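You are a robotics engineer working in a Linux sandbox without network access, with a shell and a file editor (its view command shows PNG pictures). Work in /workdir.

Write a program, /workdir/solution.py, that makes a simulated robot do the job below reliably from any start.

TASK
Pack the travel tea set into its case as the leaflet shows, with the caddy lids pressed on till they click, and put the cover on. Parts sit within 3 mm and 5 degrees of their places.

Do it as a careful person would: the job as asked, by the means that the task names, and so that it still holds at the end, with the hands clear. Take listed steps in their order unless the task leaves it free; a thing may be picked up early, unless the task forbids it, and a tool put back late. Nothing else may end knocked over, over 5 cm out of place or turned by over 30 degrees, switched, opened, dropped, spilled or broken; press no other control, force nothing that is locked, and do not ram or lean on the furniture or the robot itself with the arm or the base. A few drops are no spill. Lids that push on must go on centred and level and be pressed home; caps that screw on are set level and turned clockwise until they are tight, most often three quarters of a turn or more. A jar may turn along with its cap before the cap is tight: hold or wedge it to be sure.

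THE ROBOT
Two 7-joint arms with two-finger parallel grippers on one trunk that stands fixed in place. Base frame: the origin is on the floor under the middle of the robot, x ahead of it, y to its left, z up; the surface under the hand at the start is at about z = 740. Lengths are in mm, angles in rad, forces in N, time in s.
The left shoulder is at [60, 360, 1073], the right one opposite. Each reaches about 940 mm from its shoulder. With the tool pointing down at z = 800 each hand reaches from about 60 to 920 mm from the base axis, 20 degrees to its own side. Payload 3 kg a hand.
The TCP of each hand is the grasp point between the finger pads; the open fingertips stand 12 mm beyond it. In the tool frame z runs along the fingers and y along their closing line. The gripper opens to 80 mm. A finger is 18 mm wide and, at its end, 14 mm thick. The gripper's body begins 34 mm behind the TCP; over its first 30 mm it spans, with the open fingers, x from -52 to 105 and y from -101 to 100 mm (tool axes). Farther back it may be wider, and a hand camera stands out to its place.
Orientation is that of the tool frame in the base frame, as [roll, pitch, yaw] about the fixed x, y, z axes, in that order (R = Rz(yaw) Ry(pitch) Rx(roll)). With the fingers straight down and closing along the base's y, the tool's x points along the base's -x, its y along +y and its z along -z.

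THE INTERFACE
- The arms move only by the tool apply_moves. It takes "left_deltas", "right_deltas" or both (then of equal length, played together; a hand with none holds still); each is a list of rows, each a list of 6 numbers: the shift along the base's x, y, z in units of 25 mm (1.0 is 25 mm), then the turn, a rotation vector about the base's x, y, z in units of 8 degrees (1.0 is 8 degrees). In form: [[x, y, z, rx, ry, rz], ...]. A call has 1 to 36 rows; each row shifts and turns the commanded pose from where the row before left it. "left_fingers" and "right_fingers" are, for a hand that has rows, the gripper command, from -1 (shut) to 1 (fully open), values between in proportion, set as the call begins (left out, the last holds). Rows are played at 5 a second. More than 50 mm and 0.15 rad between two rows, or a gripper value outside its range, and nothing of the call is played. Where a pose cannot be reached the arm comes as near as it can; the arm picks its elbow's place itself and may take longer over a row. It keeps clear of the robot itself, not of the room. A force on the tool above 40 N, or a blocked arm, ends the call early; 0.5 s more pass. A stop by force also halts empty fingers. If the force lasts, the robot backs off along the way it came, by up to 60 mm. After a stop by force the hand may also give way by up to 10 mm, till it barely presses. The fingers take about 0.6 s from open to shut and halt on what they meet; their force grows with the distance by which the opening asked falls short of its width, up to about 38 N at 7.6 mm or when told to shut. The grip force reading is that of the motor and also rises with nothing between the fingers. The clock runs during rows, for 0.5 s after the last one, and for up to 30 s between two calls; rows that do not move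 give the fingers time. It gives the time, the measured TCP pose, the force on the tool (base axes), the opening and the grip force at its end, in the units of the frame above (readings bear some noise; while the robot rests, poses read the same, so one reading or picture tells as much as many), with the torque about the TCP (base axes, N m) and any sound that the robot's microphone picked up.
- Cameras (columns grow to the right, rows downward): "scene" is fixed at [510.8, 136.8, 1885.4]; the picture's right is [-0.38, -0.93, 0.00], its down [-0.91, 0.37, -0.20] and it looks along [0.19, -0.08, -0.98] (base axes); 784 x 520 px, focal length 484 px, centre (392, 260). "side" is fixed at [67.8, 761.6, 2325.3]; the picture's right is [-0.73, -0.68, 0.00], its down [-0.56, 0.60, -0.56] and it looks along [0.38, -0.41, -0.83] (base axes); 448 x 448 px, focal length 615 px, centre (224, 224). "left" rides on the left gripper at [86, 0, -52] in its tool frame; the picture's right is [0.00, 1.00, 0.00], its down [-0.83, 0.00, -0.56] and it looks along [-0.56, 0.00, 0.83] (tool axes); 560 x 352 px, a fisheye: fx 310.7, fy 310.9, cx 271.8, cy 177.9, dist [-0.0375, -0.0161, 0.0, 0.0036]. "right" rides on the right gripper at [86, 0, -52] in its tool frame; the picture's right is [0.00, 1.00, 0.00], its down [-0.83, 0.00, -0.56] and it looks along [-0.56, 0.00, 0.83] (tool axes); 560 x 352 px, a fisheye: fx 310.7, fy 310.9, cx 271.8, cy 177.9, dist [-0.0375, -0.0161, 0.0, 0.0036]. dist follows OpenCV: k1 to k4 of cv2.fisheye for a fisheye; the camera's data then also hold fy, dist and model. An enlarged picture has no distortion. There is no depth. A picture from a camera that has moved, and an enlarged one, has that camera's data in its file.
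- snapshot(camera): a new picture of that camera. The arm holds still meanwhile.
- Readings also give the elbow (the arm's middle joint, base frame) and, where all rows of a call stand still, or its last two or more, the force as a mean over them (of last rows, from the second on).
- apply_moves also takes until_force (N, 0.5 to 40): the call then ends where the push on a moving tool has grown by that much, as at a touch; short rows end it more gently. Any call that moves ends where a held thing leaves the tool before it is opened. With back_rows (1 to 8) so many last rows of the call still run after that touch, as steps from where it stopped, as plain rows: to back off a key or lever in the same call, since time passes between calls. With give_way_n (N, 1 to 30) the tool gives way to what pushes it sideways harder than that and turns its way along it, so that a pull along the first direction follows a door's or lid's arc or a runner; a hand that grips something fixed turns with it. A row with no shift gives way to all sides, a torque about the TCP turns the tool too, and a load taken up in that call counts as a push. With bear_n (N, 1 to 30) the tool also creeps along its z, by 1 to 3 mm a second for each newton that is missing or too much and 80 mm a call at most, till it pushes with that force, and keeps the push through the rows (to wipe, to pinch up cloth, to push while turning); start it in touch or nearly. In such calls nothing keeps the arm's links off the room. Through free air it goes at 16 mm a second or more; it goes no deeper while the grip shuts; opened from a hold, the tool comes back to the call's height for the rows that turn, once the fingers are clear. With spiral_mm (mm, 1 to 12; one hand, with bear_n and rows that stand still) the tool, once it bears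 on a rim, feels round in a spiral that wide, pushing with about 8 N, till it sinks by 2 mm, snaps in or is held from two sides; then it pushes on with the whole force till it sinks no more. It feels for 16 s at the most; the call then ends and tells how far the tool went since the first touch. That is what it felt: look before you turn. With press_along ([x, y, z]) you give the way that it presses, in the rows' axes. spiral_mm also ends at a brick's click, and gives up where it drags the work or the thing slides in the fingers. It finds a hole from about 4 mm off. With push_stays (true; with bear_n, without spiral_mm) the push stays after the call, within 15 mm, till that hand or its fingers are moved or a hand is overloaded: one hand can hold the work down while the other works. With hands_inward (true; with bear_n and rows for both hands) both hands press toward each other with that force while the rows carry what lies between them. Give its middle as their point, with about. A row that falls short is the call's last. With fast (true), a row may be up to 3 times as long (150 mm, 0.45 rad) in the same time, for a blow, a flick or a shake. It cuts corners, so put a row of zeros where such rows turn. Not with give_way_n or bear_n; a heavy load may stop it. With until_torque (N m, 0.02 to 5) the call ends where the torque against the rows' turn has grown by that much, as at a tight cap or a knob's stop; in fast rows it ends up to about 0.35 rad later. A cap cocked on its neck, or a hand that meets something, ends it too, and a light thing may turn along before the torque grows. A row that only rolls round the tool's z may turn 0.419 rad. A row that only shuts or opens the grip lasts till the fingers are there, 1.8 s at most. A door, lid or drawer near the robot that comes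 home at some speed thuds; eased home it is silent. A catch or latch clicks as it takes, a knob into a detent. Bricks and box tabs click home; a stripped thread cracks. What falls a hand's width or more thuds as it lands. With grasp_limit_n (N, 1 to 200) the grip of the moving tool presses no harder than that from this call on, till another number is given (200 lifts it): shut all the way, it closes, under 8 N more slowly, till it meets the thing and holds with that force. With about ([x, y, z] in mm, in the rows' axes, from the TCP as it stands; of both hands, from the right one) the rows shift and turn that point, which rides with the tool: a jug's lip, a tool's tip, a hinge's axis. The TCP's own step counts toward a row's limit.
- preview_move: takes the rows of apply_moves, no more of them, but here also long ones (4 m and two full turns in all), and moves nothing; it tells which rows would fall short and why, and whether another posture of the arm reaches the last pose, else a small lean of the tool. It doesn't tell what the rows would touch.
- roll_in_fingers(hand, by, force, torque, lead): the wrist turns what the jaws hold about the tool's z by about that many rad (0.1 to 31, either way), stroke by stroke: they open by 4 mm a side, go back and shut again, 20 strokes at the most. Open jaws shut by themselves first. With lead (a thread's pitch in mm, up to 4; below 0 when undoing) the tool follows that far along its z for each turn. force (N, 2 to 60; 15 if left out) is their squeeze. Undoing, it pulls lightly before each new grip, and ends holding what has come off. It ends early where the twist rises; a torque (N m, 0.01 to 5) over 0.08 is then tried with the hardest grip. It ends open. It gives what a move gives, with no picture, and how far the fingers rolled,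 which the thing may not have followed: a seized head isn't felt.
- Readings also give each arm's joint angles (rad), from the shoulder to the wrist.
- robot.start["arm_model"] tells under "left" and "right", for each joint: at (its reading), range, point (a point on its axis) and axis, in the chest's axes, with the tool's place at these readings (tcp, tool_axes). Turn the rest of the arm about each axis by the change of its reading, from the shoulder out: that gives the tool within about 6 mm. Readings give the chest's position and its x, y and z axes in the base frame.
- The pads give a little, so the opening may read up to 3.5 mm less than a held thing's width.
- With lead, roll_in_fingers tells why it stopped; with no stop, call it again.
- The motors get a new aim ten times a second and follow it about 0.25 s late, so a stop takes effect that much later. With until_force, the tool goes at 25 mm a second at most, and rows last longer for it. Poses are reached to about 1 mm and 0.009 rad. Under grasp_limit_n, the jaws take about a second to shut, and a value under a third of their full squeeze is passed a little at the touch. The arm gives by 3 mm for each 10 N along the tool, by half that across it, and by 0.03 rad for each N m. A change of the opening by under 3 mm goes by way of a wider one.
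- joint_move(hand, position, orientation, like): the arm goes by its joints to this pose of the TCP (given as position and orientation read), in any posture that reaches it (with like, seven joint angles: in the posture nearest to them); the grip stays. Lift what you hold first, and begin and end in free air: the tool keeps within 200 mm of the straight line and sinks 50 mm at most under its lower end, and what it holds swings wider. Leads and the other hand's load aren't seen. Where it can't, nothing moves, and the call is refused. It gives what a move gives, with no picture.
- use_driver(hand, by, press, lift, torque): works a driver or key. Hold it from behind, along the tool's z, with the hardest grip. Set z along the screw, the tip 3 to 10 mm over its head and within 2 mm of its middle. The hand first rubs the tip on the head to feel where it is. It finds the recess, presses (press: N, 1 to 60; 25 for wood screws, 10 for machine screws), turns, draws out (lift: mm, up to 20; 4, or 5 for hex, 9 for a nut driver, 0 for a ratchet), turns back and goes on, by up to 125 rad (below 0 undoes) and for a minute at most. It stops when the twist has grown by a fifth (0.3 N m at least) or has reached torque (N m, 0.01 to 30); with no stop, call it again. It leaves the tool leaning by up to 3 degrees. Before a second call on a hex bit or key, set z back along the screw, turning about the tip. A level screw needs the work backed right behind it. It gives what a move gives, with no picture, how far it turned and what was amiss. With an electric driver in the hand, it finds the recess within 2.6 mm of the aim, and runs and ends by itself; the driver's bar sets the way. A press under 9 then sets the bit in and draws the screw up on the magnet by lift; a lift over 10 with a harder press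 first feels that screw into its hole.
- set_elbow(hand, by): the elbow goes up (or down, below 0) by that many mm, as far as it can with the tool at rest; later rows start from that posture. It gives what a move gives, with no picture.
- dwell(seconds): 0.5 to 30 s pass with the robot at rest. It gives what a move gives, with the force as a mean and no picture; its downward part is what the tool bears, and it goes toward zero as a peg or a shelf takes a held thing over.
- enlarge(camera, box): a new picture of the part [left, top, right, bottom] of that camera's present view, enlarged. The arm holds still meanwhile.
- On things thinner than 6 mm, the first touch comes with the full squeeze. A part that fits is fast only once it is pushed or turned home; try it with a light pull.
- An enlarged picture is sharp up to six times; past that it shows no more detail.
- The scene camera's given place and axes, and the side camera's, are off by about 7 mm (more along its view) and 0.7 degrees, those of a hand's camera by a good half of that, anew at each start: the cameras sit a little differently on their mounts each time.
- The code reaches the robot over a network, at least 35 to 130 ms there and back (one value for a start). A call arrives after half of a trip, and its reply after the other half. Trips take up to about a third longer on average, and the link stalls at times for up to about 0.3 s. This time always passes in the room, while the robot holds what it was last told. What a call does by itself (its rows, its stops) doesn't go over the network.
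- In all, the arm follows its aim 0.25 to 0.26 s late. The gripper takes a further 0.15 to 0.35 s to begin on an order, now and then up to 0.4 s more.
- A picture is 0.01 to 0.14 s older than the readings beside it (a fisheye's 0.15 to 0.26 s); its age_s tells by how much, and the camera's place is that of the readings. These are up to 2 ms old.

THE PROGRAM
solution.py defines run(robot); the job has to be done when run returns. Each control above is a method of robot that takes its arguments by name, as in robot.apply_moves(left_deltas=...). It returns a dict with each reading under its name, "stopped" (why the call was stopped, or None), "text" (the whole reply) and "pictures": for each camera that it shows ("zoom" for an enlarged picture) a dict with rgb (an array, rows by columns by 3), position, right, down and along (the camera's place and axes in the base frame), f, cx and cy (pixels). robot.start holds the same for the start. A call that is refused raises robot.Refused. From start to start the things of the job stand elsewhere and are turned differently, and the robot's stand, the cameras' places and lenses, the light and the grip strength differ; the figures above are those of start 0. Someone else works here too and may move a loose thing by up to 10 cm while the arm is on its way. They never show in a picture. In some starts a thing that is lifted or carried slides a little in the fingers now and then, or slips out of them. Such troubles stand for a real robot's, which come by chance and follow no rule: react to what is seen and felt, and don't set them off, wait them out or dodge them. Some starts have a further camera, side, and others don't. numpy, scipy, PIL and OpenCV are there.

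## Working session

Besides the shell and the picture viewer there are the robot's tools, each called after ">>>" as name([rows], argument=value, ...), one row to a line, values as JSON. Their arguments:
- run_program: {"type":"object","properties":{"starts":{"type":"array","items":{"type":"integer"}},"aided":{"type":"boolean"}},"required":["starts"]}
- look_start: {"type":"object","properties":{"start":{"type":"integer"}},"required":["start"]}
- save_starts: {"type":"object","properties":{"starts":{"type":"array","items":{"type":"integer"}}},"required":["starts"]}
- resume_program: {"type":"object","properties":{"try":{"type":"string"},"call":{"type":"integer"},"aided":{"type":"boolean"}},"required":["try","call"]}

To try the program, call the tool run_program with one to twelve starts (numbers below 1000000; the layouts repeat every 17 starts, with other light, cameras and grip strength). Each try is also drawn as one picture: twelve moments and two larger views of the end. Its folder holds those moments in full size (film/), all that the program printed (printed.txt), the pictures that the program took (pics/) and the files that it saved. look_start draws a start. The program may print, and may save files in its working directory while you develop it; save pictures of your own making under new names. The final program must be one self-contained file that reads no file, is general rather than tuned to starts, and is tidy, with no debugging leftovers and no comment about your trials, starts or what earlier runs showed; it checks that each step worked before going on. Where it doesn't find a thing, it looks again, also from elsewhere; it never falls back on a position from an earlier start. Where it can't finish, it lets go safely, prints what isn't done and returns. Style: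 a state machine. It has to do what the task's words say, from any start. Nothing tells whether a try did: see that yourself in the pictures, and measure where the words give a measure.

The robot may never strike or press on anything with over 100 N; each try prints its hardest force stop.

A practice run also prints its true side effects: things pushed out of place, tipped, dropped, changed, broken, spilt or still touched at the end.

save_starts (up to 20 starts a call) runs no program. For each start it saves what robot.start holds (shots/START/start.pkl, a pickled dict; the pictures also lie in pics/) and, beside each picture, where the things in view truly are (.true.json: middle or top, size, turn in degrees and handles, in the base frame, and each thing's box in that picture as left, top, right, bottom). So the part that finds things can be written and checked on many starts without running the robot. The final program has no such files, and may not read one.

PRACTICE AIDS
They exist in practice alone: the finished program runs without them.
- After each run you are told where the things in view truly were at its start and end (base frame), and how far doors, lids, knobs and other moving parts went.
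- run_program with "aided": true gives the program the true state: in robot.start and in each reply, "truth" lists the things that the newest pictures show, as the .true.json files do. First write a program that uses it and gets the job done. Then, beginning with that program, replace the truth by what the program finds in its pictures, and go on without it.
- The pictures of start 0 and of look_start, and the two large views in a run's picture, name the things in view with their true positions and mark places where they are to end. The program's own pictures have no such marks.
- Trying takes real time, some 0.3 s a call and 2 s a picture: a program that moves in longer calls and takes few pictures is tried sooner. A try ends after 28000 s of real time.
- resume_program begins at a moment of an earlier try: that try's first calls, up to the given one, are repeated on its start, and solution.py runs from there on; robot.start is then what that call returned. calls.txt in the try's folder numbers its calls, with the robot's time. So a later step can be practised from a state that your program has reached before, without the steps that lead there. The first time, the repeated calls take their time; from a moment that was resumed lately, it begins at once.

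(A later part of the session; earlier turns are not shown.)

```bash
cd /workdir && cat src/b_vision.py src/c_search.py
```

```text
# ---------------------------------------------------------------- pictures

def sample(image, pixels):
    """Bilinear values of an image at an array of pixels."""
    flat = pixels.reshape(-1, 2).astype(np.float32)
    grid = np.pad(flat, ((0, -len(flat) % 1000 or 1000), (0, 0))).reshape(-1, 1000, 2)
    values = cv2.remap(image, grid, None, cv2.INTER_LINEAR, borderMode=cv2.BORDER_REPLICATE)
    return values.reshape(-1, *image.shape[2:])[:len(flat)].reshape(*pixels.shape[:-1], *image.shape[2:])


class Lens:
    """A camera's place and projection, with the correction (shift, turn) of its mount."""

    def __init__(self, data, mount):
        self.data = data
        u, _, vt = np.linalg.svd(np.array([data["right"], data["down"], data["along"]]))
        self.given_axes = u @ vt
        self.centre = np.array([data["cx"], data["cy"]]) - 0.5
        self.size = np.array(data["rgb"].shape[1::-1])
        self.remount(mount)

    def remount(self, mount):
        self.mount, self.axes = mount, rot(mount[3:]) @ self.given_axes
        self.eye = self.data["position"] + mount[:3] @ self.given_axes

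    def project(self, points):
        local = (points - self.eye) @ self.axes.T
        if self.data.get("model") != "fisheye":
            return self.centre + self.data["f"] * local[..., :2] / np.maximum(local[..., 2:], 1.0)
        angle = np.arctan2(norm(local[..., :2]), local[..., 2])
        bent = angle * (1 + sum(k * angle ** (2 * i + 2) for i, k in enumerate(self.data["dist"])))
        return self.centre + unit(local[..., :2]) * bent[..., None] * (self.data["f"], self.data["fy"])

    def pixels_per_mm(self, point):
        return self.data["f"] / max((point - self.eye) @ self.axes[2], 20.0)

    def covers(self, pixels, border=3):
        return ((pixels > border) & (pixels < self.size - 1 - border)).all(-1)


class View(Lens):
    """An undistorted picture. blockers are things of the robot that hide parts of it."""
    FAINT = 7.0     # an edge of this many grey levels counts half

    def __init__(self, data, mount, blockers=()):
        super().__init__(data, mount)
        self.blockers, self.image = list(blockers), data["rgb"]

    @cached_property
    def smooth(self):
        return cv2.GaussianBlur(self.image.astype(np.float32), (0, 0), 0.7)

    def window(self, pixels, margin):
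        """The part of the picture that holds the pixels, and its first corner."""
        low = np.clip(pixels.reshape(-1, 2).min(0) - margin, 0, self.size - 2).astype(int)
        high = np.clip(pixels.reshape(-1, 2).max(0) + margin, low + 2, self.size).astype(int)
        return self.image[low[1]:high[1], low[0]:high[0]], low

    def part(self, points):
        """The view cut down to the points."""
        image, (left, top) = self.window(self.project(points), 4)
        data = dict(self.data, rgb=image.copy(), cx=self.data["cx"] - left, cy=self.data["cy"] - top)
        return View(data, self.mount, self.blockers)

    def edges_at(self, pixels, blur):
        """The edge field at an array of pixels."""
        image, corner = self.window(pixels, 4 * blur + 6)
        return sample(edge_field(image, blur), pixels - corner)

    def painted(self, pixels, radius):
        """A mask of the picture that is set within the radius of the pixels."""
        mask = np.ones(self.image.shape[:2], np.uint8)
        mask[tuple(np.rint(pixels[self.covers(pixels, 0)]).astype(int).T[::-1])] = 0
        return cv2.distanceTransform(mask, cv2.DIST_L2, 3) <= radius

    def on_plane(self, pixels, z):
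        rays = np.concatenate([(pixels - self.centre) / self.data["f"], np.ones_like(pixels[..., :1])], -1) @ self.axes
        return self.eye + rays * ((z - self.eye[2]) / np.minimum(rays[..., 2:], -1e-3))

    def visible(self, points, owner, others):
        """Which points of the owner lie in the picture with nothing in front of them."""
        seen = self.covers(self.project(points))
        sight = unit(self.eye - points)
        for thing in [owner, *others, *self.blockers]:
            size = np.hypot(thing.kind.radius, thing.kind.height / 2) + 2
            ahead = ((thing.middle - points) * sight).sum(1)
            near = seen & (ahead > -size) & (norm(thing.middle - points - ahead[:, None] * sight) < size)
            if near.any():
                steps = np.maximum(ahead[near, None] + np.linspace(-size, size, 48), 1.0)
                steps = np.minimum(steps, norm(self.eye - points[near])[:, None])
                depth = thing.distance(points[near, None] + steps[..., None] * sight[near, None]).min(1)
                seen[near] = depth > (-0.3 if thing is owner else 0.7)
        return seen

    def outline(self, thing, others):
        """The thing's visible edges: points in its own frame, their pixels and their normals."""
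        points, tangents = thing.kind.edges(carry(inverse(thing.pose), self.eye))
        keep = self.visible(carry(thing.pose, points), thing, others)
        points, tangents = points[keep], tangents[keep]
        pixels = self.project(carry(thing.pose, points))
        run = unit(self.project(carry(thing.pose, points + 0.2 * tangents)) - pixels)
        return points, pixels, run[:, ::-1] * (-1, 1)

    def nearest_edges(self, pixels, normals, reach):
        """For each pixel, the way along its normal to the best edge within reach, and that edge's contrast."""
        ticks = np.arange(-round(2 * reach) - 3, round(2 * reach) + 4) / 2
        colours = sample(self.smooth, pixels[:, None] + ticks[:, None] * normals[:, None])
        contrast = norm(colours[:, 4:] - colours[:, :-4])
        before, here, after, ticks = contrast[:, :-2], contrast[:, 1:-1], contrast[:, 2:], ticks[3:-3]
        merit = np.sqrt(here) * ((here >= before) & (here > after)) / (1 + (ticks / reach) ** 2)
        best = np.arange(len(pixels)), merit.argmax(1)
        bend = np.minimum(before[best] - 2 * here[best] + after[best], -1e-6)
        way = ticks[best[1]] + np.clip(0.25 * (before[best] - after[best]) / bend, -0.25, 0.25)
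        return way, here[best] * (merit[best] > 0)


def edge_field(image, blur):
    """Per pixel, the doubled direction of the colour gradient; its length nears 1 on a clear edge."""
    blur = max(0.8, round(blur * 2) / 2)
    field = np.zeros((*image.shape[:2], 2), np.float32)
    strength = np.full(image.shape[:2], 3 * (2 * View.FAINT) ** 2, np.float32)
    for channel in range(3):
        smooth = cv2.GaussianBlur(image[..., channel].astype(np.float32), (0, 0), blur)
        gx, gy = (cv2.Sobel(smooth, cv2.CV_32F, i, 1 - i, scale=blur / 3.2) for i in (1, 0))
        field[..., 0] += gx * gx - gy * gy
        field[..., 1] += 2 * gx * gy
        strength += gx * gx + gy * gy
    field /= strength[..., None]
    return field


def doubled(normals):
    return np.stack([normals[..., 0] ** 2 - normals[..., 1] ** 2, 2 * normals[..., 0] * normals[..., 1]], -1)


# ---------------------------------------------------------------- fitting models to pictures

def slide(thing, view, others, reach, cell, axes=np.eye(3)[:2]):
    """Shifts the thing over a grid along two axes to where its edges agree best. Returns the agreement."""
    points, pixels, normals = view.outline(thing, others)
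    thing.match, thing.edges_seen = 0.0, len(points)
    if len(points) < 12:
        return 0.0
    world = carry(thing.pose, points)
    ticks = np.arange(-reach, reach + cell / 2, cell)
    shifts = np.stack(np.meshgrid(ticks, ticks), -1).reshape(-1, 2)
    slopes = np.stack([view.project(world + axis) - pixels for axis in axes])
    edges = view.edges_at(pixels + np.tensordot(shifts, slopes, 1), 0.6 * cell * view.pixels_per_mm(thing.middle))
    agreement = np.einsum("ijk,jk", edges, doubled(normals)) / len(points)
    thing.pose, thing.match = shifted(thing.pose, shifts[agreement.argmax()] @ axes), agreement.max()
    return thing.match


def likeliest(trials):
    """The trial with the most edges found, less a price for those missed."""
    price = 0.55 * max(trial.match for trial in trials)
    return max(trials, key=lambda trial: trial.edges_seen * (trial.match - price))


def swivel(thing, view, others, turns, reach, cell):
    """Like slide, trying each of the turns about the thing's axis as well."""
    trials = [Thing(thing.kind, thing.pose @ upright(0, 0, 0, turn)) for turn in turns]
    for trial in trials:
        slide(trial, view, others, reach, cell)
    thing.pose = likeliest(trials).pose


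STANDING = np.array([20, 20, 0.001, 1e-5, 1e-5, 0.3])
FREE = np.array([20, 20, 20, 0.3, 0.3, 0.3])
ASIDE = np.array([20, 0.12, 0.05, 1e-4, 0.002, 1e-4])
SUNK = np.array([0.08, 0.12, 20, 1e-4, 0.002, 1e-4])
SPUN = np.array([0.1, 0.1, 0.001, 1e-5, 1e-5, 0.3])


def fit(thing, views, others, slack=STANDING, reaches=(2.0, 1.2, 0.7, 0.5), axes=np.eye(3)):
    """Refines the thing's pose on the edges of the views and sets its match.

    slack is how far it may shift along and turn about the axes (columns) for the price of one misfit edge.
    """
    pivot = make_pose(UP * thing.kind.height / 2)
    start, step = thing.pose @ pivot, np.zeros(6)
    probes = np.diag([0.1, 0.1, 0.1, 0.002, 0.002, 0.002])

    def placed(change):
        return nudged(start, change) @ inverse(pivot)

    for reach in reaches:
        rows, misses, weights = [], [], []
        for view in views:
            scale = view.pixels_per_mm(thing.middle)
            points, pixels, normals = view.outline(thing, others)
            way, contrast = view.nearest_edges(pixels, normals, max(reach * scale, 1.5))
            slopes = [((view.project(carry(placed(step + p), points)) - pixels) * normals).sum(1) / p.sum()
                      for p in probes]
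            spread = max(0.25 * reach * scale, 0.45)
            rows.append(np.stack(slopes, 1) / spread)
            misses.append(way / spread)
            weights.append(contrast ** 2 / (contrast ** 2 + View.FAINT ** 2))
        rows, misses, weights = np.vstack(rows), np.concatenate(misses), np.concatenate(weights)
        thing.edges_seen = len(misses)
        if len(misses) < 12:
            thing.match = 0.0
            return 0.0
        stiffness = np.kron(np.eye(2), axes) / slack ** 2 @ np.kron(np.eye(2), axes.T)
        if not thing.kind.period:
            stiffness[3:, 3:] += 1e8 * np.outer(thing.pose[:3, 2], thing.pose[:3, 2])
        change = np.zeros(6)
        for _ in range(6):
            trust = weights / (1 + (misses - rows @ change) ** 2)
            change = np.linalg.solve(rows.T * trust @ rows + stiffness, rows.T * trust @ misses - stiffness @ step)
        step += change
        thing.pose = placed(step)
    thing.match = float(np.mean(weights * (abs(misses - rows @ change) < 2)))
    return thing.match


def fit_from(starts, kind, views, others, slack):
    """The best of the fits from several poses."""
    trials = [Thing(kind, pose) for pose in starts]
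    for trial in trials:
        fit(trial, views, others, slack)
    return likeliest(trials)


def fit_well(thing, views, others, slack=STANDING):
    """Like fit, but a thing whose edges are easily mixed up is jolted as long as that helps."""
    fit(thing, views, others, slack)
    jolts = [np.multiply(jolt, sign) for jolt in thing.kind.jolts for sign in (-1, 1) if slack is FREE or not jolt[2]]
    for _ in range(3 if jolts else 0):
        best = fit_from([thing.pose @ upright(*jolt) for jolt in jolts], thing.kind, views, others, slack)
        if best.match < thing.match + 0.02:
            break
        thing.pose, thing.match, thing.edges_seen = best.pose, best.match, best.edges_seen
    return thing.match


def fit_held(thing, view, others, closing):
    """Fits a thing between pads that close along the given line, and returns its match.

    It may sit off along the pads or have slid down between them, and the teapot may have spun. One view hardly
    tells how far away a thing is, so any other change must fit much better.
    """
    if thing.kind is TEAPOT:
        fit_well(thing, [view], others, SPUN)
    level = unit(np.cross(closing, UP))
    axes, trials = np.stack([level, closing, np.cross(level, closing)], 1), []
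    for spans, slack, price in (((8, 0.5), ASIDE, 0.0), ((0.5, 8), SUNK, 0.02), ((16, 16), FREE, 0.2)):
        near, far = Thing(thing.kind, thing.pose), Thing(thing.kind, thing.pose)
        slide(far, view, others, max(spans), max(spans) / 12, (axes[:, [0, 2]] * spans / max(spans)).T)
        for trial in (near, far):
            reaches = (3.0, 2.0, 1.2, 0.7, 0.5)[slack is not FREE:]
            trials.append((fit(trial, [view], others, slack, reaches, axes) - price, trial))
    best = max(trials, key=lambda pair: pair[0])[1]
    thing.pose, thing.match = best.pose, best.match
    return fit_well(thing, [view], others, SPUN) if thing.kind is TEAPOT else thing.match


def orient(thing, view, others, reach):
    """Finds a round thing, and the way that its spout or lip points."""
    if slide(thing, view, others, reach, 1.0) < 0.25:
        return
    slack, first = np.array([20, 20, 2, 1e-5, 1e-5, 0.3]), Thing(thing.kind, thing.pose)
    fit(first, [view], others, slack)
    swivel(first, view, others, np.arange(0, 360, 3) * DEG, 0, 1.2)
    second = Thing(thing.kind, first.pose)
    swivel(second, view, others, np.arange(168, 193, 3) * DEG, 0, 1.2)
    best = fit_from([first.pose, second.pose], thing.kind, [view], others, slack)
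    thing.pose = make_pose(thing.position, best.pose[:3, :3])


def sighting(case, view):
    """The case as one view shows it, however far off the camera's mount is."""
    trials = [Thing(CASE, shifted(case.pose, depth * view.axes[2])) for depth in (-9, 0, 9)]
    for trial in trials:
        swivel(trial, view, [], np.arange(-4.5, 4.6, 1.5) * DEG, 48, 3.0)
        fit(trial, [view], [], FREE, (5, 3, 2, 1.2, 0.8, 0.8))
    return max(trials, key=lambda trial: trial.match)


def calibrate(views, case, case_slack):
    """Refines the case's pose and returns the correction of a camera's mount; None if the views do not agree."""
    slack, guess = np.r_[5, 5, 5, np.full(3, 0.5 * DEG), case_slack], np.zeros(12)
    sightings = [sighting(case, view) for view in views]

    def misses(x):
        pose, found = nudged(case.pose, x[6:] * slack[6:]), []
        for view, points, pixels, normals in marks:
            view.remount(x[:6] * slack[:6])
            found.append(((view.project(carry(pose, points)) - pixels) * normals).sum(1))
        return found

    for reach in (1.5, 4.0, 2.0, 1.5):
        marks, counts = [], []
        for view, seen in zip(views, sightings):
            points, pixels, normals = view.outline(seen, [])
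            way, contrast = view.nearest_edges(pixels, normals, reach)
            good = (contrast > 2 * View.FAINT) & (abs(way) < 0.7 * reach)
            marks.append((view, points[good], (pixels + way[:, None] * normals)[good], normals[good]))
            counts.append(len(points) + 1)
        guess = least_squares(lambda x: np.concatenate([*misses(x), 0.7 * x]), guess, loss="soft_l1").x
        shares = [(abs(left) < 1).sum() / count for left, count in zip(misses(guess), counts)]
        sightings = [Thing(CASE, nudged(case.pose, guess[6:] * slack[6:]))] * len(views)
    if min(shares) < 0.55 or norm(guess[:6]) > 7:
        return None
    case.pose = sightings[0].pose
    return guess[:6] * slack[:6]


# ---------------------------------------------------------------- searching the table

WORKSPACE = np.array([(560.0, -660.0), (1100.0, 560.0)])
HUES = {"green": (110, 185), "gold": (66, 105), "cork": (53, 72), "wood": (25, 56), "red": (-20, 28),
        "blue": (-155, -80)}     # direction, in degrees, of (log red/green, log green/blue) seen from grey


def tint(colours):
    return np.log((colours[..., :2] + 4) / (colours[..., 1:] + 4))


def has_colour(tints, colour):
    strength = norm(tints)
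    if colour == "steel":
        return strength < 0.12
    low, high = HUES[colour]
    hue = np.arctan2(tints[..., 1], tints[..., 0]) / DEG
    return ((hue - low) % 360 < high - low) & (strength > {"green": 0.08, "blue": 0.12}.get(colour, 0.2))


def workspace_grid(z, cell):
    x, y = (np.arange(low, high, cell) for low, high in WORKSPACE.T)
    return np.stack([*np.meshgrid(x, y, indexing="ij"), np.full((len(x), len(y)), z)], -1)


def peaks(score, floor, apart, most):
    """The highest local maxima of an image, as (row, column)."""
    tops = (score >= cv2.dilate(score, np.ones((apart, apart), np.uint8))) & (score > floor)
    return np.argwhere(tops)[np.argsort(-score[tops])[:most]]


class Search:
    """Finds things on the table in one view."""

    def __init__(self, view, table):
        self.view, self.table = view, table
        colours, inside = self.flat(table, 8.0)
        tints = tint(colours[inside])
        self.grey = np.median(np.vstack([tints[norm(tints) < 0.25], (0, 0)]), 0)

    def flat(self, z, cell):
        """The view laid out on the level plane at z (rows along x), and where it shows that plane."""
        pixels = self.view.project(workspace_grid(z, cell))
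        colours = sample(self.view.smooth, pixels)
        return colours, self.view.covers(pixels) & (colours.sum(-1) > 3)

    def coloured(self, colour):
        """Which pixels of the view have the colour."""
        return np.array([has_colour(tint(row) - self.grey, colour) for row in self.view.smooth])

    def mask(self, colour, z, cell):
        colours, inside = self.flat(z, cell)
        return has_colour(tint(colours) - self.grey, colour) & inside

    def colour_share(self, thing, others):
        """The share of the thing's visible skin that has its colour."""
        points = thing.skin()
        points = points[::max(1, len(points) // 300)]
        points = points[self.view.visible(points, thing, others)]
        tints = tint(sample(self.view.smooth, self.view.project(points))) - self.grey
        return has_colour(tints, thing.kind.colour).mean() if len(points) > 5 else 0.0

    def ring_guesses(self, kind):
        """Places where the circles of a round thing show."""
        score = 0.0
        for radius, height in kind.rims:
            offsets = np.stack(np.mgrid[-32:33, -32:33][::-1], -1).astype(float)
            ring = np.exp(-(norm(offsets) - radius) ** 2)
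            kernel = doubled(unit(offsets)) * (ring / ring.sum())[..., None]
            edges = edge_field(self.flat(self.table + height, 1.0)[0], 0.8)
            score = score + sum(cv2.filter2D(edges[..., k], -1, kernel[..., k]) for k in (0, 1)) / len(kind.rims)
        return [upright(*(WORKSPACE[0] + peak), self.table) for peak in peaks(score, 0.12, 9, 24)]

    def shape_guesses(self, kind, cell, height, depth):
        """Places and turns at which an oblong thing, from depth below the height to as far above, fills its colour."""
        mask = self.mask(kind.colour, self.table + height, cell).astype(np.float32)
        if not mask.any():
            return []
        sight = workspace_grid(self.table + height, cell)[mask > 0].mean(0) - self.view.eye
        parallax = np.outer([-depth, 0, depth], sight / sight[2] - UP)[:, None, None]
        half = int((kind.radius + depth) / cell) + 9
        offsets = np.stack([*np.mgrid[-half:half + 1, -half:half + 1] * cell, np.zeros((2 * half + 1,) * 2)], -1)
        low, high = kind.skin.min(0), kind.skin.max(0)
        best, best_yaw = np.zeros_like(mask), np.zeros_like(mask)
        for yaw in np.arange(0, kind.period, 5 * DEG):
            local = (offsets + parallax) @ rot(UP * yaw)
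            outside = Block(low - UP, high).distance(local + UP * high[2] / 2).min(0)
            top = (outside < 0) & (depth_in_pockets(local[1]) < 0 if kind is CASE else True)
            around = ~top & (outside < 8 * cell)
            kernel = top / top.sum() - 0.7 * around / around.sum()
            score = cv2.filter2D(mask, -1, kernel, borderType=cv2.BORDER_CONSTANT)
            best_yaw[score > best], best = yaw, np.maximum(score, best)
        return [upright(*(WORKSPACE[0] + peak * cell), self.table, best_yaw[tuple(peak)])
                for peak in peaks(best, 0.3, 15, 3)]

    def guesses(self, kind):
        if kind.rims:
            return self.ring_guesses(kind)
        return self.shape_guesses(kind, *{CASE: (3.0, CASE_TOP, 0), COVER: (3.0, 40, 40), SCOOP: (1.5, 12, 0)}[kind])

    def has_its_colour(self, thing, others):
        return self.colour_share(thing, others) > {"red": 0.12, "blue": 0.12, "wood": 0.45}.get(thing.kind.colour, 0.68)

    def settle(self, thing, others):
        """Fits a guess. Returns the evidence for it: the edges found, less a price for those missed."""
        if thing.kind in (TEAPOT, PITCHER):
            orient(thing, self.view, others, 3)
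        elif thing.kind.period:
            swivel(thing, self.view, others, np.arange(-4, 4.1, 2) * DEG, thing.kind.radius / 4, 2.0)
        else:
            slide(thing, self.view, others, 3, 1.0)
        fit_well(thing, [self.view], others)
        return thing.edges_seen * (thing.match - 0.4) * self.has_its_colour(thing, others)

    def find(self, wanted, known):
        """The things, of the wanted kinds and beside the known ones, that the view shows."""
        sites = []
        for kind in dict.fromkeys(wanted):
            guesses = (Thing(kind, pose) for pose in self.guesses(kind))
            likely = (thing for thing in guesses if not overlaps(thing, known)
                      and (kind.radius > 50 and not kind.rims or self.has_its_colour(thing, known)))
            for thing in islice(likely, wanted.count(kind) + 4):
                evidence = self.settle(thing, known)
                if evidence > 4 and not overlaps(thing, known):
                    sites.append((evidence, thing))
        groups = []
        for evidence, thing in sorted(sites, key=lambda site: -site[0]):
            group = next((group for first, group in groups if overlaps(thing, [first])), None)
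            if group is None:
                groups.append((thing, group := {}))
            group.setdefault(thing.kind, (evidence, thing))
        table = np.reshape([group.get(kind, (0,))[0] for _, group in groups for kind in wanted],
                           (len(groups), len(wanted)))
        return [groups[i][1][wanted[j]][1] for i, j in zip(*linear_sum_assignment(-table)) if table[i, j] > 0]


def overlaps(thing, others):
    """Whether the thing would stand where one of the others does."""
    for other in others:
        if norm(thing.middle[:2] - other.middle[:2]) < thing.kind.radius + other.kind.radius:
            for a, b in ((thing, other), (other, thing)):
                hull = cv2.convexHull(carry(a.pose, a.kind.body.skin)[:, :2].astype(np.float32))
                if cv2.pointPolygonTest(hull, tuple(b.middle[:2]), True) > -8:
                    return True
    return False


# ---------------------------------------------------------------- things that have fallen

def postures(kind):
    """Rotations that sample the ways in which a thing may lie, but for a round one's turn about its axis."""
    if kind.period:
        angles = [(yaw, pitch, roll) for yaw in range(0, 180, 9) for pitch in (0, -15, 15)
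                  for roll in (0, -30, 30, -90, 90, 180)]
    else:
        angles = [(yaw, lean, 0) for lean in range(0, 181, 15)
                  for yaw in np.linspace(0, 360, max(1, round(22 * np.sin(lean * DEG))), endpoint=False)]
    return Rotation.from_euler("ZYX", angles, degrees=True).as_matrix()


def strange_sites(kind, search, first_image, known):
    """Points over the table at which edges of the kind's colour show that were not there at first."""
    view = search.view
    scale = view.pixels_per_mm(known[0].position)
    strange = norm(edge_field(view.image, 1.0))
    strange *= search.coloured(kind.colour)
    change = cv2.absdiff(*(cv2.GaussianBlur(image, (0, 0), 0.7) for image in (view.image, first_image)))
    strange *= cv2.GaussianBlur(np.array([norm(row) for row in change], np.float32), (0, 0), 2 * scale) > 12
    for thing in known:
        if thing.kind is CASE:
            rims = np.vstack([rectangle(-141, 141, -96, 96, z, 2.0)[0] for z in (0, CASE_RIM)])
            strange[view.painted(view.project(carry(thing.pose, rims)), 4 * scale)] = 0
        elif kind.colour in (thing.kind.colour, "steel"):
            strange[view.painted(view.project(carry(thing.pose, thing.kind.fine_skin)), 2.5 * scale)] = 0
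    score = cv2.GaussianBlur(strange, (0, 0), 0.55 * kind.radius * scale)
    sites = view.on_plane(peaks(score, 0.008, int(60 * scale), 9)[:, ::-1].astype(float), search.table + 40)
    return [site for site in sites if (WORKSPACE[0] < site[:2]).all() and (site[:2] < WORKSPACE[1]).all()][:3]


def rough_poses(kind, site, views, known, table):
    """For each posture, the place near the first view's ray through the site that agrees best with the edges of the
    kind's colour that known things do not account for. The best poses come first."""
    ray = (site - views[0].eye) / (site - views[0].eye)[2]
    steps = np.mgrid[-24:25:4, -24:25:4, 8:97:4].reshape(3, -1).T + UP * (table - site[2])
    places, sights, found = site + steps @ np.array([(1, 0, 0), (0, 1, 0), ray]), [], []
    for view in views:
        scale = view.pixels_per_mm(site)
        counted = view.painted(np.argwhere(Search(view, table).coloured(kind.colour))[:, ::-1], 1.5 * scale)
        for thing in known:
            if thing.kind.colour == kind.colour and norm(thing.middle - site) < 200:
                counted &= ~view.painted(view.outline(thing, known)[1], 2.6 * scale)
        image = cv2.GaussianBlur(edge_field(view.image, 0.6 * scale) * counted[..., None], (0, 0), 1.6 * scale)
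        growth = norm(site - view.eye) / norm(places - view.eye)
        sights.append((view, image, view.project(places)[:, None], growth[:, None, None]))
    for axes in postures(kind):
        thing, score = Thing(kind, make_pose(site - axes[:, 2] * kind.height / 2, axes)), 0.0
        for view, image, middles, growth in sights:
            _, pixels, normals = (column[::3] for column in view.outline(thing, []))
            edges = sample(image, middles + growth * (pixels - view.project(site)))
            score = score + np.einsum("ijk,jk", edges, doubled(normals)) / np.sqrt(len(pixels) + 1)
        score[places[:, 2] - site[2] + thing.skin()[:, 2].min() < table - 6] = 0
        found.append((score.max(), shifted(thing.pose, places[score.argmax()] - site)))
    return [pose for _, pose in sorted(found, key=lambda pair: -pair[0])]


def rests(thing, others, table):
    """Whether the thing touches the table or another thing, without sinking in."""
    skin = thing.skin()
    return abs(min(skin[:, 2].min() - table, *(other.distance(skin).min() for other in others))) < 3.5


def find_fallen(kind, site, views, known, table, places):
    """A thing of the kind that lies in any way near the site, or stands in one of the places; else None."""
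    flips = [make_pose(UP * (kind.height + off), UPSIDE_DOWN) for off in (-8, 0, 8)]
    trials = [Thing(kind.body, pose) for pose in rough_poses(kind.body, site, views, known, table)[:10] + places]
    for trial in trials:
        fit(trial, views, known, FREE, (5, 4, 3, 2, 1.2, 0.7, 0.5))
    for pose in [trial.pose for trial in sorted(trials, key=lambda trial: -trial.match)[:2]] + places[:1]:
        for flip in flips:
            trials.append(Thing(kind.body, pose @ flip))
            fit(trials[-1], views, known, FREE, (3, 2, 1.2, 0.7, 0.5))
    trials = [trial for trial in trials if rests(trial, known, table)]
    if not trials:
        return None
    thing = Thing(kind, likeliest(trials).pose)
    if kind.period == 2 * np.pi:
        turned = [thing.pose @ upright(0, 0, 0, turn) for turn in np.arange(0, 360, 10) * DEG]
        thing = fit_from(turned, kind, views, known, FREE)
    return thing if fit_well(thing, views, known, FREE) > 0.42 else None


def find_cover(search):
    """The cover, also where it rests aslant on other things; else None."""
    view, trials = search.view, []
    for guess in search.guesses(COVER)[:2]:
        ray = (view.eye - guess[:3, 3]) / (view.eye - guess[:3, 3])[2]
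        for height, *tilt in [(0, 0, 0), (35, 0, 0), (30, 0.2, 0), (30, -0.2, 0), (30, 0, 0.15), (30, 0, -0.15)]:
            trials.append(Thing(COVER, shifted(guess, ray * height) @ make_pose(matrix=rot((*tilt, 0)))))
            swivel(trials[-1], view, [], np.array([-4, 0, 4]) * DEG, 24, 4.0)
            fit(trials[-1], [view], [], FREE, (10, 7, 5, 3, 2, 1.2, 0.7, 0.5))
    return max((trial for trial in trials if trial.match > 0.45), key=lambda trial: trial.match, default=None)
```

```bash
cd /workdir && cat dev/wrap.py dev/st.py dev/mont.py tmp/r2.py tmp/r3.py tmp/ed.py tmp/chk.py; head -30 tmp/t031.txt; cat dev/drv8.py dev/drv10.py
```

```text
# ======================= DEV WRAPPER (not part of the final program)
import os, time as _time, pickle as _pickle, traceback as _tb, builtins as _bi
np.set_printoptions(precision=1, suppress=True, linewidth=200)
_log = open("log.txt", "w", buffering=1)
def _w(*a): _bi.print(*a, file=_log)
def print(*a): _w("##", *a)
_D = dict(n=0, truth=None, job=None, fits=0)
_call = Rig.call; _T0 = _time.time()
def _c(self, control, **k):
    if _time.time() - _T0 > _D.get("cap", 95) * 60: raise SystemError("DEV TIME CAP")
    r = _call(self, control, **k); _D["n"] += 1
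    if r.get("truth"):
        _D["truth"] = r["truth"]; _open_truth.write(repr((_D["n"], r["truth"])) + "\n")
        if k.get("camera") == "scene" and control == "snapshot":
            for x in r["truth"]:
                c = np.array(x.get("centre", x.get("top", (0, 0, 0))), float); old = _D.setdefault("seen", {}).setdefault(x["name"], [])
                if _D["n"] > 4 and old and min(norm(c - o) for o in old) > 5 and not (_D["job"] and _D["job"].case and overlaps(Thing(CUP, upright(*c)), [_D["job"].case]) and x["name"] != "tea case"): _w("  TRUTH new place", x["name"], c)
                old.append(c)
    if control not in ("enlarge", "snapshot"):
        for a in self.arms:
            if f"{a.name}_deltas" in k or k.get("hand") == a.name:
                rows = np.array(k.get(f"{a.name}_deltas", np.zeros((1, 6))))
                o = {x: v for x, v in k.items() if "deltas" not in x}
                snd = [l for l in r["text"].split("\n") if "sound" in l.lower() or "heard" in l.lower() or "micro" in l.lower()]
                _w(f"  c{_D['n']} t{r['t']:.1f} {a.name[0]} n{len(rows)} d{rows.sum(0)[:3]*25} -> {a.pose[:3,3]} ytl{a.split(a.pose)[3:]/DEG} F{np.array(a.reading('contact_force'))} w{a.width} g{a.reading('gripper_force')} j{np.round(a.reading('joint angles')[:3],1).tolist()}", o or "", (r["stopped"] or "").replace("stopped in ", "STOP ")[:70], snd or "")
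                if "spiral_mm" in k: print("spiral")
                extra = [l for l in r["text"].split("\n") if l.strip() and not l.startswith(("left", "right", "chest", "t:", "truth"))]
                if extra: _open_text.write(f"--- c{_D['n']} {a.reading('joint angles')}\n" + "\n".join(extra)[:900] + "\n")
                if extra and not r["stopped"] and not snd: _w("    TEXT", " | ".join(extra)[:200])
    for cam, data in r.get("pictures", {}).items(): data["call"] = _D["n"]
    return r
_open_truth = open("truth.txt", "w", buffering=1)
_open_text = open("texts.txt", "w", buffering=1)
Rig.call = _c
_refit = Job.refit
def _rf(self, thing, views, *a, **k):
    before = thing.pose.copy(); others = self.others(thing)
    state = dict(kind=thing.kind.name, pose=before, others=[(o.kind.name, o.pose.copy()) for o in others], args=a, kw=k,
                 views=[(dict(v.data, rgb=cv2.imencode(".png", v.data["rgb"])[1]), v.axes, v.eye, [(b.kind.solids[0].low, b.kind.solids[0].high, b.pose) for b in v.blockers]) for v in views])
    ok = _refit(self, thing, views, *a, **k); d = difference(thing.pose, before); _D["fits"] += 1
    state.update(ok=ok, after=thing.pose.copy()); tag = f"f{_D['fits']:03d}_{_D.get('state','')}_{thing.kind.name.replace(' ','_')}"
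    _pickle.dump(state, open(tag + ".pkl", "wb"))
    _w(f"  {tag} c{views[0].data.get('call')} ok={ok} m{thing.match:.2f} at{thing.position} yaw{yaw_of(thing.pose)/DEG:.2f} lean{lean_of(thing.pose)/DEG:.1f} moved{d[:3]} {d[3:]/DEG}")
    return ok
Job.refit = _rf
_fh = fit_held
def fit_held(thing, view, others, closing):
    before = thing.pose.copy(); v = view
    state = dict(kind=thing.kind.name, pose=before, others=[(o.kind.name, o.pose.copy()) for o in others], closing=closing, ok=True,
                 views=[(dict(v.data, rgb=cv2.imencode(".png", v.data["rgb"])[1]), v.axes, v.eye, [(b.kind.solids[0].low, b.kind.solids[0].high, b.pose) for b in v.blockers])])
    m = _fh(thing, view, others, closing); d = difference(thing.pose, before); _D["fits"] += 1
    state.update(after=thing.pose.copy()); tag = f"f{_D['fits']:03d}_carry_{thing.kind.name.replace(' ','_')}"
    _pickle.dump(state, open(tag + ".pkl", "wb"))
    _w(f"  {tag} c{v.data.get('call')} HELD m{m:.2f} at{thing.position} yaw{yaw_of(thing.pose)/DEG:.2f} lean{lean_of(thing.pose)/DEG:.1f} moved{d[:3]} {d[3:]/DEG}")
    if norm(d[:3]) > 2.5 or norm(d[3:]) > 2.5 * DEG or m < 0.55: print("held", tag, f"m{m:.2f}", d[:3], d[3:] / DEG)
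    return m
_ff = find_fallen
def find_fallen(kind, site, views, known, table, places):
    t0 = _time.process_time(); r = _ff(kind, site, views, known, table, places); tag = f"e{_D['n']:03d}_{kind.name.replace(' ','_')}"
    _pickle.dump(dict(kind=kind.name, site=site, table=table, places=places, others=[(o.kind.name, o.pose.copy()) for o in known], pose=r and r.pose.copy(), truth=_D["truth"],
        views=[(dict(v.data, rgb=cv2.imencode(".png", v.data["rgb"])[1]), v.axes, v.eye, [(b.kind.solids[0].low, b.kind.solids[0].high, b.pose) for b in v.blockers]) for v in views]), open(tag + ".pkl", "wb"))
    _w(f"  FOUND {tag} site{site} ->", r and f"{r.middle} lean{lean_of(r.pose)/DEG:.0f} m{r.match:.2f}", f"cpu{_time.process_time()-t0:.0f}"); return r
_fc = find_cover
def find_cover(search):
    r = _fc(search); _w("  FOUND cover", r and f"{r.middle} yaw{yaw_of(r.pose)/DEG:.1f} lean{lean_of(r.pose)/DEG:.1f} m{r.match:.2f}"); return r
def _dump(self, name):
    if self.case: _pickle.dump(dict(table=self.table, top=self.table_top, mounts=self.rig.mounts, case=self.case.pose, loose=[(t.kind.name, t.pose) for t in self.loose],
        packed=[s.thing.pose if s.thing else None for s in self.slots]), open(f"s{_D['n']:03d}_{name}.pkl", "wb"))
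_pan = Rig.panorama
def _pn(self, *a, **k):
    v = _pan(self, *a, **k); _pickle.dump((dict(v.data, rgb=cv2.imencode(".png", v.data["rgb"])[1]), self.mounts["scene"]), open(f"p{_D['n']:03d}.pkl", "wb")); return v
Rig.panorama = _pn
def _state(name):
    f = getattr(Job, name)
    def g(self):
        _D["state"] = name; _D["job"] = self; t = _time.process_time()
        _w(f"{name.upper()} {self.slot.name if self.slot else ''}")
        if name == "grasp" and _D["truth"] and not os.environ.get("NOSNAP"): self.rig.call("snapshot", camera="scene")
        if name == "survey" or name == "recover": _dump(self, name)
        r = f(self)
        if name == "choose" and self.plan and r is not State.FINISH:
            _w(f"  plan {self.plan.arm.name} {self.plan.thing.kind.name} at{self.plan.thing.position} to{self.plan.goal[:3,3]} lean{lean_of(self.plan.thing.pose)/DEG:.0f}>{lean_of(self.plan.goal)/DEG:.0f} cost{self.plan.cost:.1f} {self.plan.manner.name} grasp{self.plan.grasp[:3,3]} open{self.plan.opening} cpu{_time.process_time()-t:.1f}")
        if name == "calibrate": _w("  case", self.case.position.round(2).tolist(), yaw_of(self.case.pose)/DEG, {k: np.r_[v[:3], v[3:]/DEG].round(2).tolist() for k, v in self.rig.mounts.items()})
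        if name == "survey": _w("  " + "; ".join(f"{t.kind.name} {t.position} {yaw_of(t.pose)/DEG:.0f} m{t.match:.2f}" for t in self.loose))
        if name in ("verify", "inspect"): _dump(self, name)
        if name == "verify" and self.slot:
            m = inverse(self.case.pose @ upright(*self.slot.place)) @ self.plan.thing.pose
            print(self.slot.name, m[:3, 3], round(lean_of(m) / DEG, 1), round(yaw_of(m) / DEG, 1), f"m{self.plan.thing.match:.2f}", "" if self.slot.thing else "CORRECT")
        if name == "inspect": print("inspect", self.inspected, [f"{s.name[:9]} {self.misfit(s, s.thing):.2f}" for s in self.topmost()])
        if name == "locate": _w("  LOCATED missing", [k.name for k in self.missing()], "odd", [(t.kind.name, t.position, round(lean_of(t.pose)/DEG)) for t in self.loose if not self.stands_on_table(t)])
        return r
    setattr(Job, name, g)
for _s in State:
    if _s is not State.DONE: _state(_s.name.lower())
def run(robot):
    _pickle.dump({k: v for k, v in robot.start.items()}, open("start.pkl", "wb"))
    try: Job(robot).run()
    except Exception:
        _w(_tb.format_exc()); _bi.print(_tb.format_exc()[-700:])
# job from a state pickle
exec(open('/workdir/dev/lib.py').read())
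def state(run,name):
    class R: start=pickle.load(open(f'/workdir/runs/{run}/start.pkl','rb')); Refused=ValueError
    job=Job(R); s=pickle.load(open(f'/workdir/runs/{run}/{name}','rb'))
    job.table, job.table_top = s["table"], s["top"]; job.rig.mounts.update(s["mounts"]); job.case = Thing(CASE, s["case"])
    job.loose = [Thing(KINDS[n], p) for n, p in s["loose"]]
    for sl, p in zip(job.slots, s["packed"]): sl.thing = None if p is None else Thing(sl.kind, p)
    return job
import sys
from PIL import Image, ImageDraw
def mont(files,out,cols=3,size=None,rot=0):
    ims=[Image.open(f).convert('RGB').rotate(rot) for f in files]
    w=size or max(i.width for i in ims); 
    if size: ims=[i.resize((int(i.width*size/max(i.size)),int(i.height*size/max(i.size))),Image.LANCZOS) for i in ims]
    h=max(i.height for i in ims)
    W=Image.new('RGB',(w*cols,h*((len(ims)+cols-1)//cols)))
    for k,i in enumerate(ims):
        ImageDraw.Draw(i).text((3,3),files[k].split('/')[-1],fill=(255,255,0)); W.paste(i,((k%cols)*w,(k//cols)*h))
    W.save(out)
if __name__=='__main__':
    a=sys.argv; mont(a[5:],a[1],int(a[2]),int(a[3]) or None,int(a[4]))
exec(open('/workdir/dev/st.py').read())
import glob
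FL=np.diag([1.,-1,-1])
def show(t,p): return p and (p.arm.name,round(float(p.cost),1),'lean',round(lean_of(p.goal)/DEG),'rest',int(t.kind.resting[round(lean_of(p.goal)/DEG)]),p.goal[:3,3].round(),p.grasp[:3,3].round(1),(p.arm.split(t.pose@p.grasp)[3:]/DEG).round(),(p.arm.split(p.goal@p.grasp)[3:]/DEG).round())
def st(run,n):
    for f in sorted(glob.glob(f'/workdir/runs/{run}/s*_verify.pkl')):
        job=state(run,os.path.basename(f))
        if len(job.packed())>=n: return job
for run in ['029_start122','029_start123','029_start124','029_start125','029_start129','029_start130']:
    job=st(run,9); print(run,job.case.position.round(),round(yaw_of(job.case.pose)/DEG))
    lid=next(t for t in job.loose if t.kind is CADDY_LID); job.loose.remove(lid)
    for s in job.slots[7:9]:
        t=Thing(CADDY_LID,make_pose(s.thing.position+UP*(59+14.4),FL)); job.loose.append(t); p=job.righting_plan(t); job.loose.remove(t)
        print('   ',s.name,show(t,p))
job=st('029_start122',13)
for k in (STRAINER,INFUSER,TEAPOT_LID,CUP,PITCHER):
    print(k.name,sorted(set(k.resting.tolist())))
    for lean in sorted(set(k.resting.tolist()))[1:]:
      for x,y in ((800,-330),(880,-400)):
        R=rot(np.array([0,lean*DEG,0])); t=Thing(k,make_pose((x,y,0),R)); t.pose=shifted(t.pose,UP*(job.table-t.skin()[:,2].min()))
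        keep=job.loose; job.loose=[o for o in keep if o.kind is COVER]+[t]; p=job.righting_plan(t); job.loose=keep
        print('   ',lean,x,y,show(t,p))
exec(open('/workdir/tmp/r2.py').read().split("for run in")[0])
for run in ['029_start122','029_start123','029_start124','029_start125','029_start127','029_start129','029_start130','029_start131','029_start132']:
    job=st(run,9); print(run,job.case.position.round(),round(yaw_of(job.case.pose)/DEG))
    lid=next(t for t in job.loose if t.kind is CADDY_LID); job.loose.remove(lid)
    t=Thing(CADDY_LID,make_pose(lid.position+UP*14.4,FL)); job.loose.append(t); p=job.righting_plan(t); job.loose.remove(t); print('    table',show(t,p))
    for s in job.slots[7:9]:
        t=Thing(CADDY_LID,make_pose(s.thing.position+UP*(59+14.4),FL)); job.loose.append(t); t0=time.time(); p=job.righting_plan(t); job.loose.remove(t)
        print('   ',s.name,show(t,p),round(time.time()-t0,1))
def sub(f,*pairs):
    p=f'/workdir/src/{f}.py'; s=open(p).read()
    for a,b in zip(pairs[::2],pairs[1::2]):
        assert s.count(a)==1,(f,s.count(a),a)
        s=s.replace(a,b)
    open(p,'w').write(s)
"""end truth, one start a line: start | case x y yaw | teapot x y yaw | infuser | lid | pitcher x y yaw | strainer | 6 cups | red | blue | scoop x y yaw | cover x y yaw"""
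import sys, numpy as np
NAMES="teapot infuser lid pitcher strainer c c c c c c red blue scoop cover".split()
P=dict(teapot=[(-66,50)],infuser=[(-66,50)],lid=[(-66,50)],pitcher=[(34,50)],strainer=[(34,50)],c=[(-98,-56),(-32,-56),(34,-56)],red=[(103,50)],blue=[(103,-50)],scoop=[(-30,-5)],cover=[(0,0)])
for line in open(sys.argv[1]):
    f=[np.array(x.split(),float) for x in line.split("|")]; s=int(f[0][0]); case=f[1]; items=f[2:]
    # the case's turn is rounded: refine it within the rounding by the parts
    def errs(yaw):
        a=np.radians(yaw); R=np.array([[np.cos(a),-np.sin(a)],[np.sin(a),np.cos(a)]])
        return [min(((R.T@(it[:2]-case[:2])-p) for p in P[n]),key=np.linalg.norm) for n,it in zip(NAMES,items)]
    yaw=min(case[2]+np.linspace(-.5,.5,11),key=lambda y:sum((e**2).sum() for n,e in zip(NAMES,errs(y)) if n not in("teapot",)))
    e=errs(yaw); d=[np.linalg.norm(x) for x in e]
    turn=[abs((it[2]-case[2]+90)%180-90) for it in items if len(it)>2]
    print(s," ".join(f"{n[:3]}{x:.1f}" for n,x in zip(NAMES,d)),"| worst %.1f mm, %d deg"%(max(d),max(turn)), "teapot",e[0].round(1))
    ALL=globals().setdefault("ALL",[]); ALL.append(e)
if len(sys.argv)>2:
    A=np.array(ALL)
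    for i,n in enumerate(NAMES): print(n,A[:,i].mean(0).round(2),A[:,i].std(0).round(2))
145|751 -62 -84|794 10 -84|794 9|795 8|804 -91 -84|805 -92|686 30|698 -101|692 -37|693 -36|686 30|698 -103|812 -159|712 -170|742 -32 96|750 -63 -84
146|783 -74 -91|835 -9 -90|836 -9|836 -9|833 -110 -91|833 -110|730 25|726 -106|729 24|728 -42|727 -105|728 -42|830 -179|729 -176|778 -45 89|782 -75 -92
147|763 -64 -91|816 2 -92|816 1|817 0|813 -100 -93|812 -100|710 35|708 -31|709 34|706 -98|707 -98|708 -31|810 -170|711 -165|759 -34 88|763 -64 -91
148|757 -61 -94|812 2 -93|812 2|812 3|805 -98 -94|805 -98|708 42|703 -27|703 -27|699 -92|699 -90|708 40|801 -167|701 -159|754 -31 86|757 -61 -94
149|723 -63 -82|763 10 -82|763 11|763 10|777 -89 -82|778 -89|655 26|664 -40|654 27|664 -41|672 -105|673 -105|787 -157|689 -171|715 -33 98|722 -64 -82
150|727 -53 -87|775 16 -88|775 16|774 16|780 -84 -88|779 -84|667 41|669 -23|667 42|673 -89|673 -90|670 -24|782 -152|683 -157|722 -23 93|727 -54 -87
151|786 -64 -94|840 0 -96|840 0|841 -1|833 -100 -94|833 -101|738 38|733 -28|737 38|727 -95|728 -94|733 -28|828 -169|730 -164|782 -34 86|786 -65 -94
152|784 -54 -94|838 9 -93|839 8|838 9|832 -92 -94|832 -92|731 -18|725 -83|731 -19|735 47|726 -83|736 48|827 -160|728 -154|781 -24 -94|784 -55 -94
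153|787 -55 -91|839 11 -88|839 10|840 10|836 -90 -91|836 -91|733 43|732 -23|732 -23|731 -90|730 -89|733 44|835 -160|735 -156|782 -26 90|786 -56 -91
154|741 -70 -90|792 -2 -89|793 -3|793 -3|792 -105 -90|791 -105|686 28|685 -103|686 28|686 -38|686 -104|686 -38|792 -173|692 -172|737 -39 90|740 -70 -90
155|770 -52 -88|820 16 -88|821 16|820 16|822 -85 -90|821 -85|712 43|714 -23|714 -23|715 -88|715 -89|712 44|822 -153|724 -156|765 -23 92|770 -53 -88
156|768 -65 -96|826 -3 -97|827 -5|827 -5|814 -105 -96|814 -104|724 37|709 -91|717 -27|717 -27|710 -92|724 37|807 -172|708 -162|767 -35 84|768 -65 -96


# dev driver: parts of the job in another order, with things dropped on purpose
exec(open("/workdir/dev/drop.py").read())
_DROP.update(p=0.85, again=0.45); _D["cap"] = 40
def _ticket():
    for i in range(1000):
        try: os.mkdir(f"/workdir/tmp/tickets/{i}"); return i
        except FileExistsError: pass
        except OSError: return _random.randrange(12)
_init = Job.__init__
def _ini(self, robot):
    _init(self, robot)
    pick = [3, 1, 3, 1, 2, 3, 1, 0, 3, 1, 2, 3][_ticket() % 12]; _w("VARIANT", pick)
    first = [(3, 4), (5, 6), (7, 8, 9), (10,)][pick]
    for s in self.slots: s.step -= 20 * (s.step in first)
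    order = sorted(self.slots, key=lambda s: s.step); cover = self.slots[-1]
    Job.open_slots = lambda self: [s for s in order if not s.thing]
    if pick == 3:
        _DROP.update(p=1.0, again=0.8); Job.inspect = lambda self: (setattr(self, "inspected", True), State.CHOOSE)[1]
        _miss = Job.missing; Job.case_plan = Job.early_plan = lambda self: None
        _fca = Job.find_case_again
        def fca(self, search):
            Job.missing = lambda self: [COVER]
            try: _fca(self, search)
            finally: Job.missing = _miss
        Job.find_case_again = fca
        _ch = Job.choose; Job.choose = lambda self: State.FINISH if cover.thing else _ch(self)
    Job.case_plan = Job.early_plan = lambda self: None
Job.__init__ = _ini


# dev driver: caddies and lids only; lids are dropped on purpose until one lies upside down
exec(open("/workdir/dev/drop.py").read())
_DROP.update(p=1.0, again=1.0, kinds=[CADDY_LID]); _D["cap"] = 38; PATIENCE = 40
_init = Job.__init__
def _ini(self, robot):
    _init(self, robot)
    for s in self.slots: s.step -= 20 * (s.step in (5, 6))
    order = sorted(self.slots, key=lambda s: s.step)
    Job.open_slots = lambda self: [s for s in order if not s.thing]
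    Job.case_plan = Job.early_plan = lambda self: None
    _ch = Job.choose
    def ch(self):
        if self.open_slots()[0].step > 0: return State.FINISH
        if any(t.kind is CADDY_LID and lean_of(t.pose) > 150 * DEG for t in self.loose) or _D["n"] > 330: _DROP.update(p=0.0, again=0.0)
        return _ch(self)
    Job.choose = ch
Job.__init__ = _ini
```

```bash
cd /workdir && cat dev/lib.py dev/drop.py; python dev/mont.py tmp/m.png 3 420 0 runs/033_start176/pics/{352,370,372,374,387,391}_zoom.png; cat runs/033_start176/pics/370_zoom.json; ls runs/033_start176/pics | grep -v zoom
```

```text
# fit viewer: python dev/fv.py OUT COLS SIZE files...   (overlay of 'after' pose; red=before)
import sys,pickle,os,glob,time
exec(''.join(open(f).read() for f in sorted(glob.glob('/workdir/src/*.py'))))
np.set_printoptions(precision=2,suppress=True,linewidth=170)
KINDS={k.name:k for k in list(globals().values()) if isinstance(k,Kind)}
def load(f):
    d=pickle.load(open(f,'rb')); views=[]
    for data,axes,eye,bl in d['views']:
        v=View(dict(data,rgb=cv2.imdecode(data['rgb'],1)),np.zeros(6),[Thing(Kind('f','b',[Block(a,b)]),p) for a,b,p in bl]); v.axes,v.eye=axes,eye; views.append(v)
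    return d,views,[Thing(KINDS[n],p) for n,p in d['others']]
def draw(v,things,others,size,crop=True,label=''):
    im=v.data['rgb']; pp=np.vstack([v.project(t.skin()) for t,_ in things]); lo=np.clip(pp.min(0)-25,0,v.size-30) if crop else np.zeros(2); hi=np.clip(pp.max(0)+25,lo+20,v.size) if crop else v.size
    k=size/(hi-lo).max(); out=cv2.warpAffine(im,np.array([[k,0,-k*lo[0]],[0,k,-k*lo[1]]]),(size,size),flags=cv2.INTER_CUBIC)
    for t,c in things:
        for p in v.outline(t,others)[1]: cv2.circle(out,tuple(np.rint((p-lo)*k).astype(int)),1,c,-1)
    cv2.putText(out,label,(3,12),0,.4,(255,255,0)); return out
def grid(ims,cols,out):
    ims=ims+[ims[0]*0]*(-len(ims)%cols); cv2.imwrite(out,np.vstack([np.hstack(ims[i:i+cols]) for i in range(0,len(ims),cols)])[...,::-1])
import ast
NAMES={'small teapot':TEAPOT,'tall infuser':INFUSER,'small teapot lid':TEAPOT_LID,'tea pitcher':PITCHER,'shallow strainer':STRAINER,'tasting cup':CUP,'red tea caddy':RED_CADDY,'blue tea caddy':BLUE_CADDY,'tea scoop':SCOOP,'case cover':COVER}
def pano(run,i=1):
    f=sorted(glob.glob(f'/workdir/runs/{run}/p[0-9]*.pkl'))[i]; data,mount=pickle.load(open(f,'rb'))
    s=pickle.load(open(sorted(glob.glob(f'/workdir/runs/{run}/s*_survey.pkl'))[0],'rb'))
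    return View(dict(data,rgb=cv2.imdecode(data['rgb'],1)),mount),s
# dev only: lets things fall on purpose, to practise the recovery
import random as _random
_DROP = dict(p=0.6, again=0.0, seen=set(), last=None, kinds=None)
_move = Arm.move
_travel = Job.travel
def _tv(self, arm, target, opening=None):
    held = self.held if self.plan and arm is self.arm else None
    key = self.slot.name if self.slot else held and held.kind.name
    if held and not held.toppled and _D["state"] == "carry" and (not _DROP["kinds"] or held.kind in _DROP["kinds"]) and _random.random() < (_DROP["again"] if key in _DROP["seen"] else _DROP["p"]):
        _DROP["seen"].add(key)
        def mv(a, *stops, opening=None, stride=32.0, rest=2):
            poses = a.route(stops, stride); rows = [difference(q, p) / ROW_UNITS for p, q in zip(poses, poses[1:])] + [np.zeros(6)] * 4
            k = _random.randint(min(3, len(rows) - 4), len(rows) - 4); a.apply(rows[:min(k, 36)]); k > 36 and a.apply(rows[36:k]); a.apply(rows[k:k + 4], a.width + 9); a.apply(np.zeros((3, 6)), 0.0)
            _DROP["last"] = held; _w("  DROPPED", held.kind.name, k, len(rows))
            raise Trouble("dropped on purpose")
        Arm.move = mv
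        try: _travel(self, arm, target, opening)
        finally: Arm.move = _move
    if held: _DROP["seen"].add(key)
    _travel(self, arm, target, opening)
Job.travel = _tv
{"position": [766.4, -111.4, 947.8], "right": [0.4524, 0.881, 0.1392], "down": [0.6042, -0.4175, 0.6787], "along": [0.656, -0.223, -0.7211], "f": 647.4, "cx": 278.9, "cy": 302.1, "age_s": 0.161}000_left.json
000_left.png
000_right.json
000_right.png
000_scene.json
000_scene.png
000_side.json
000_side.png
006_scene.json
006_scene.png
030_scene.json
030_scene.png
```

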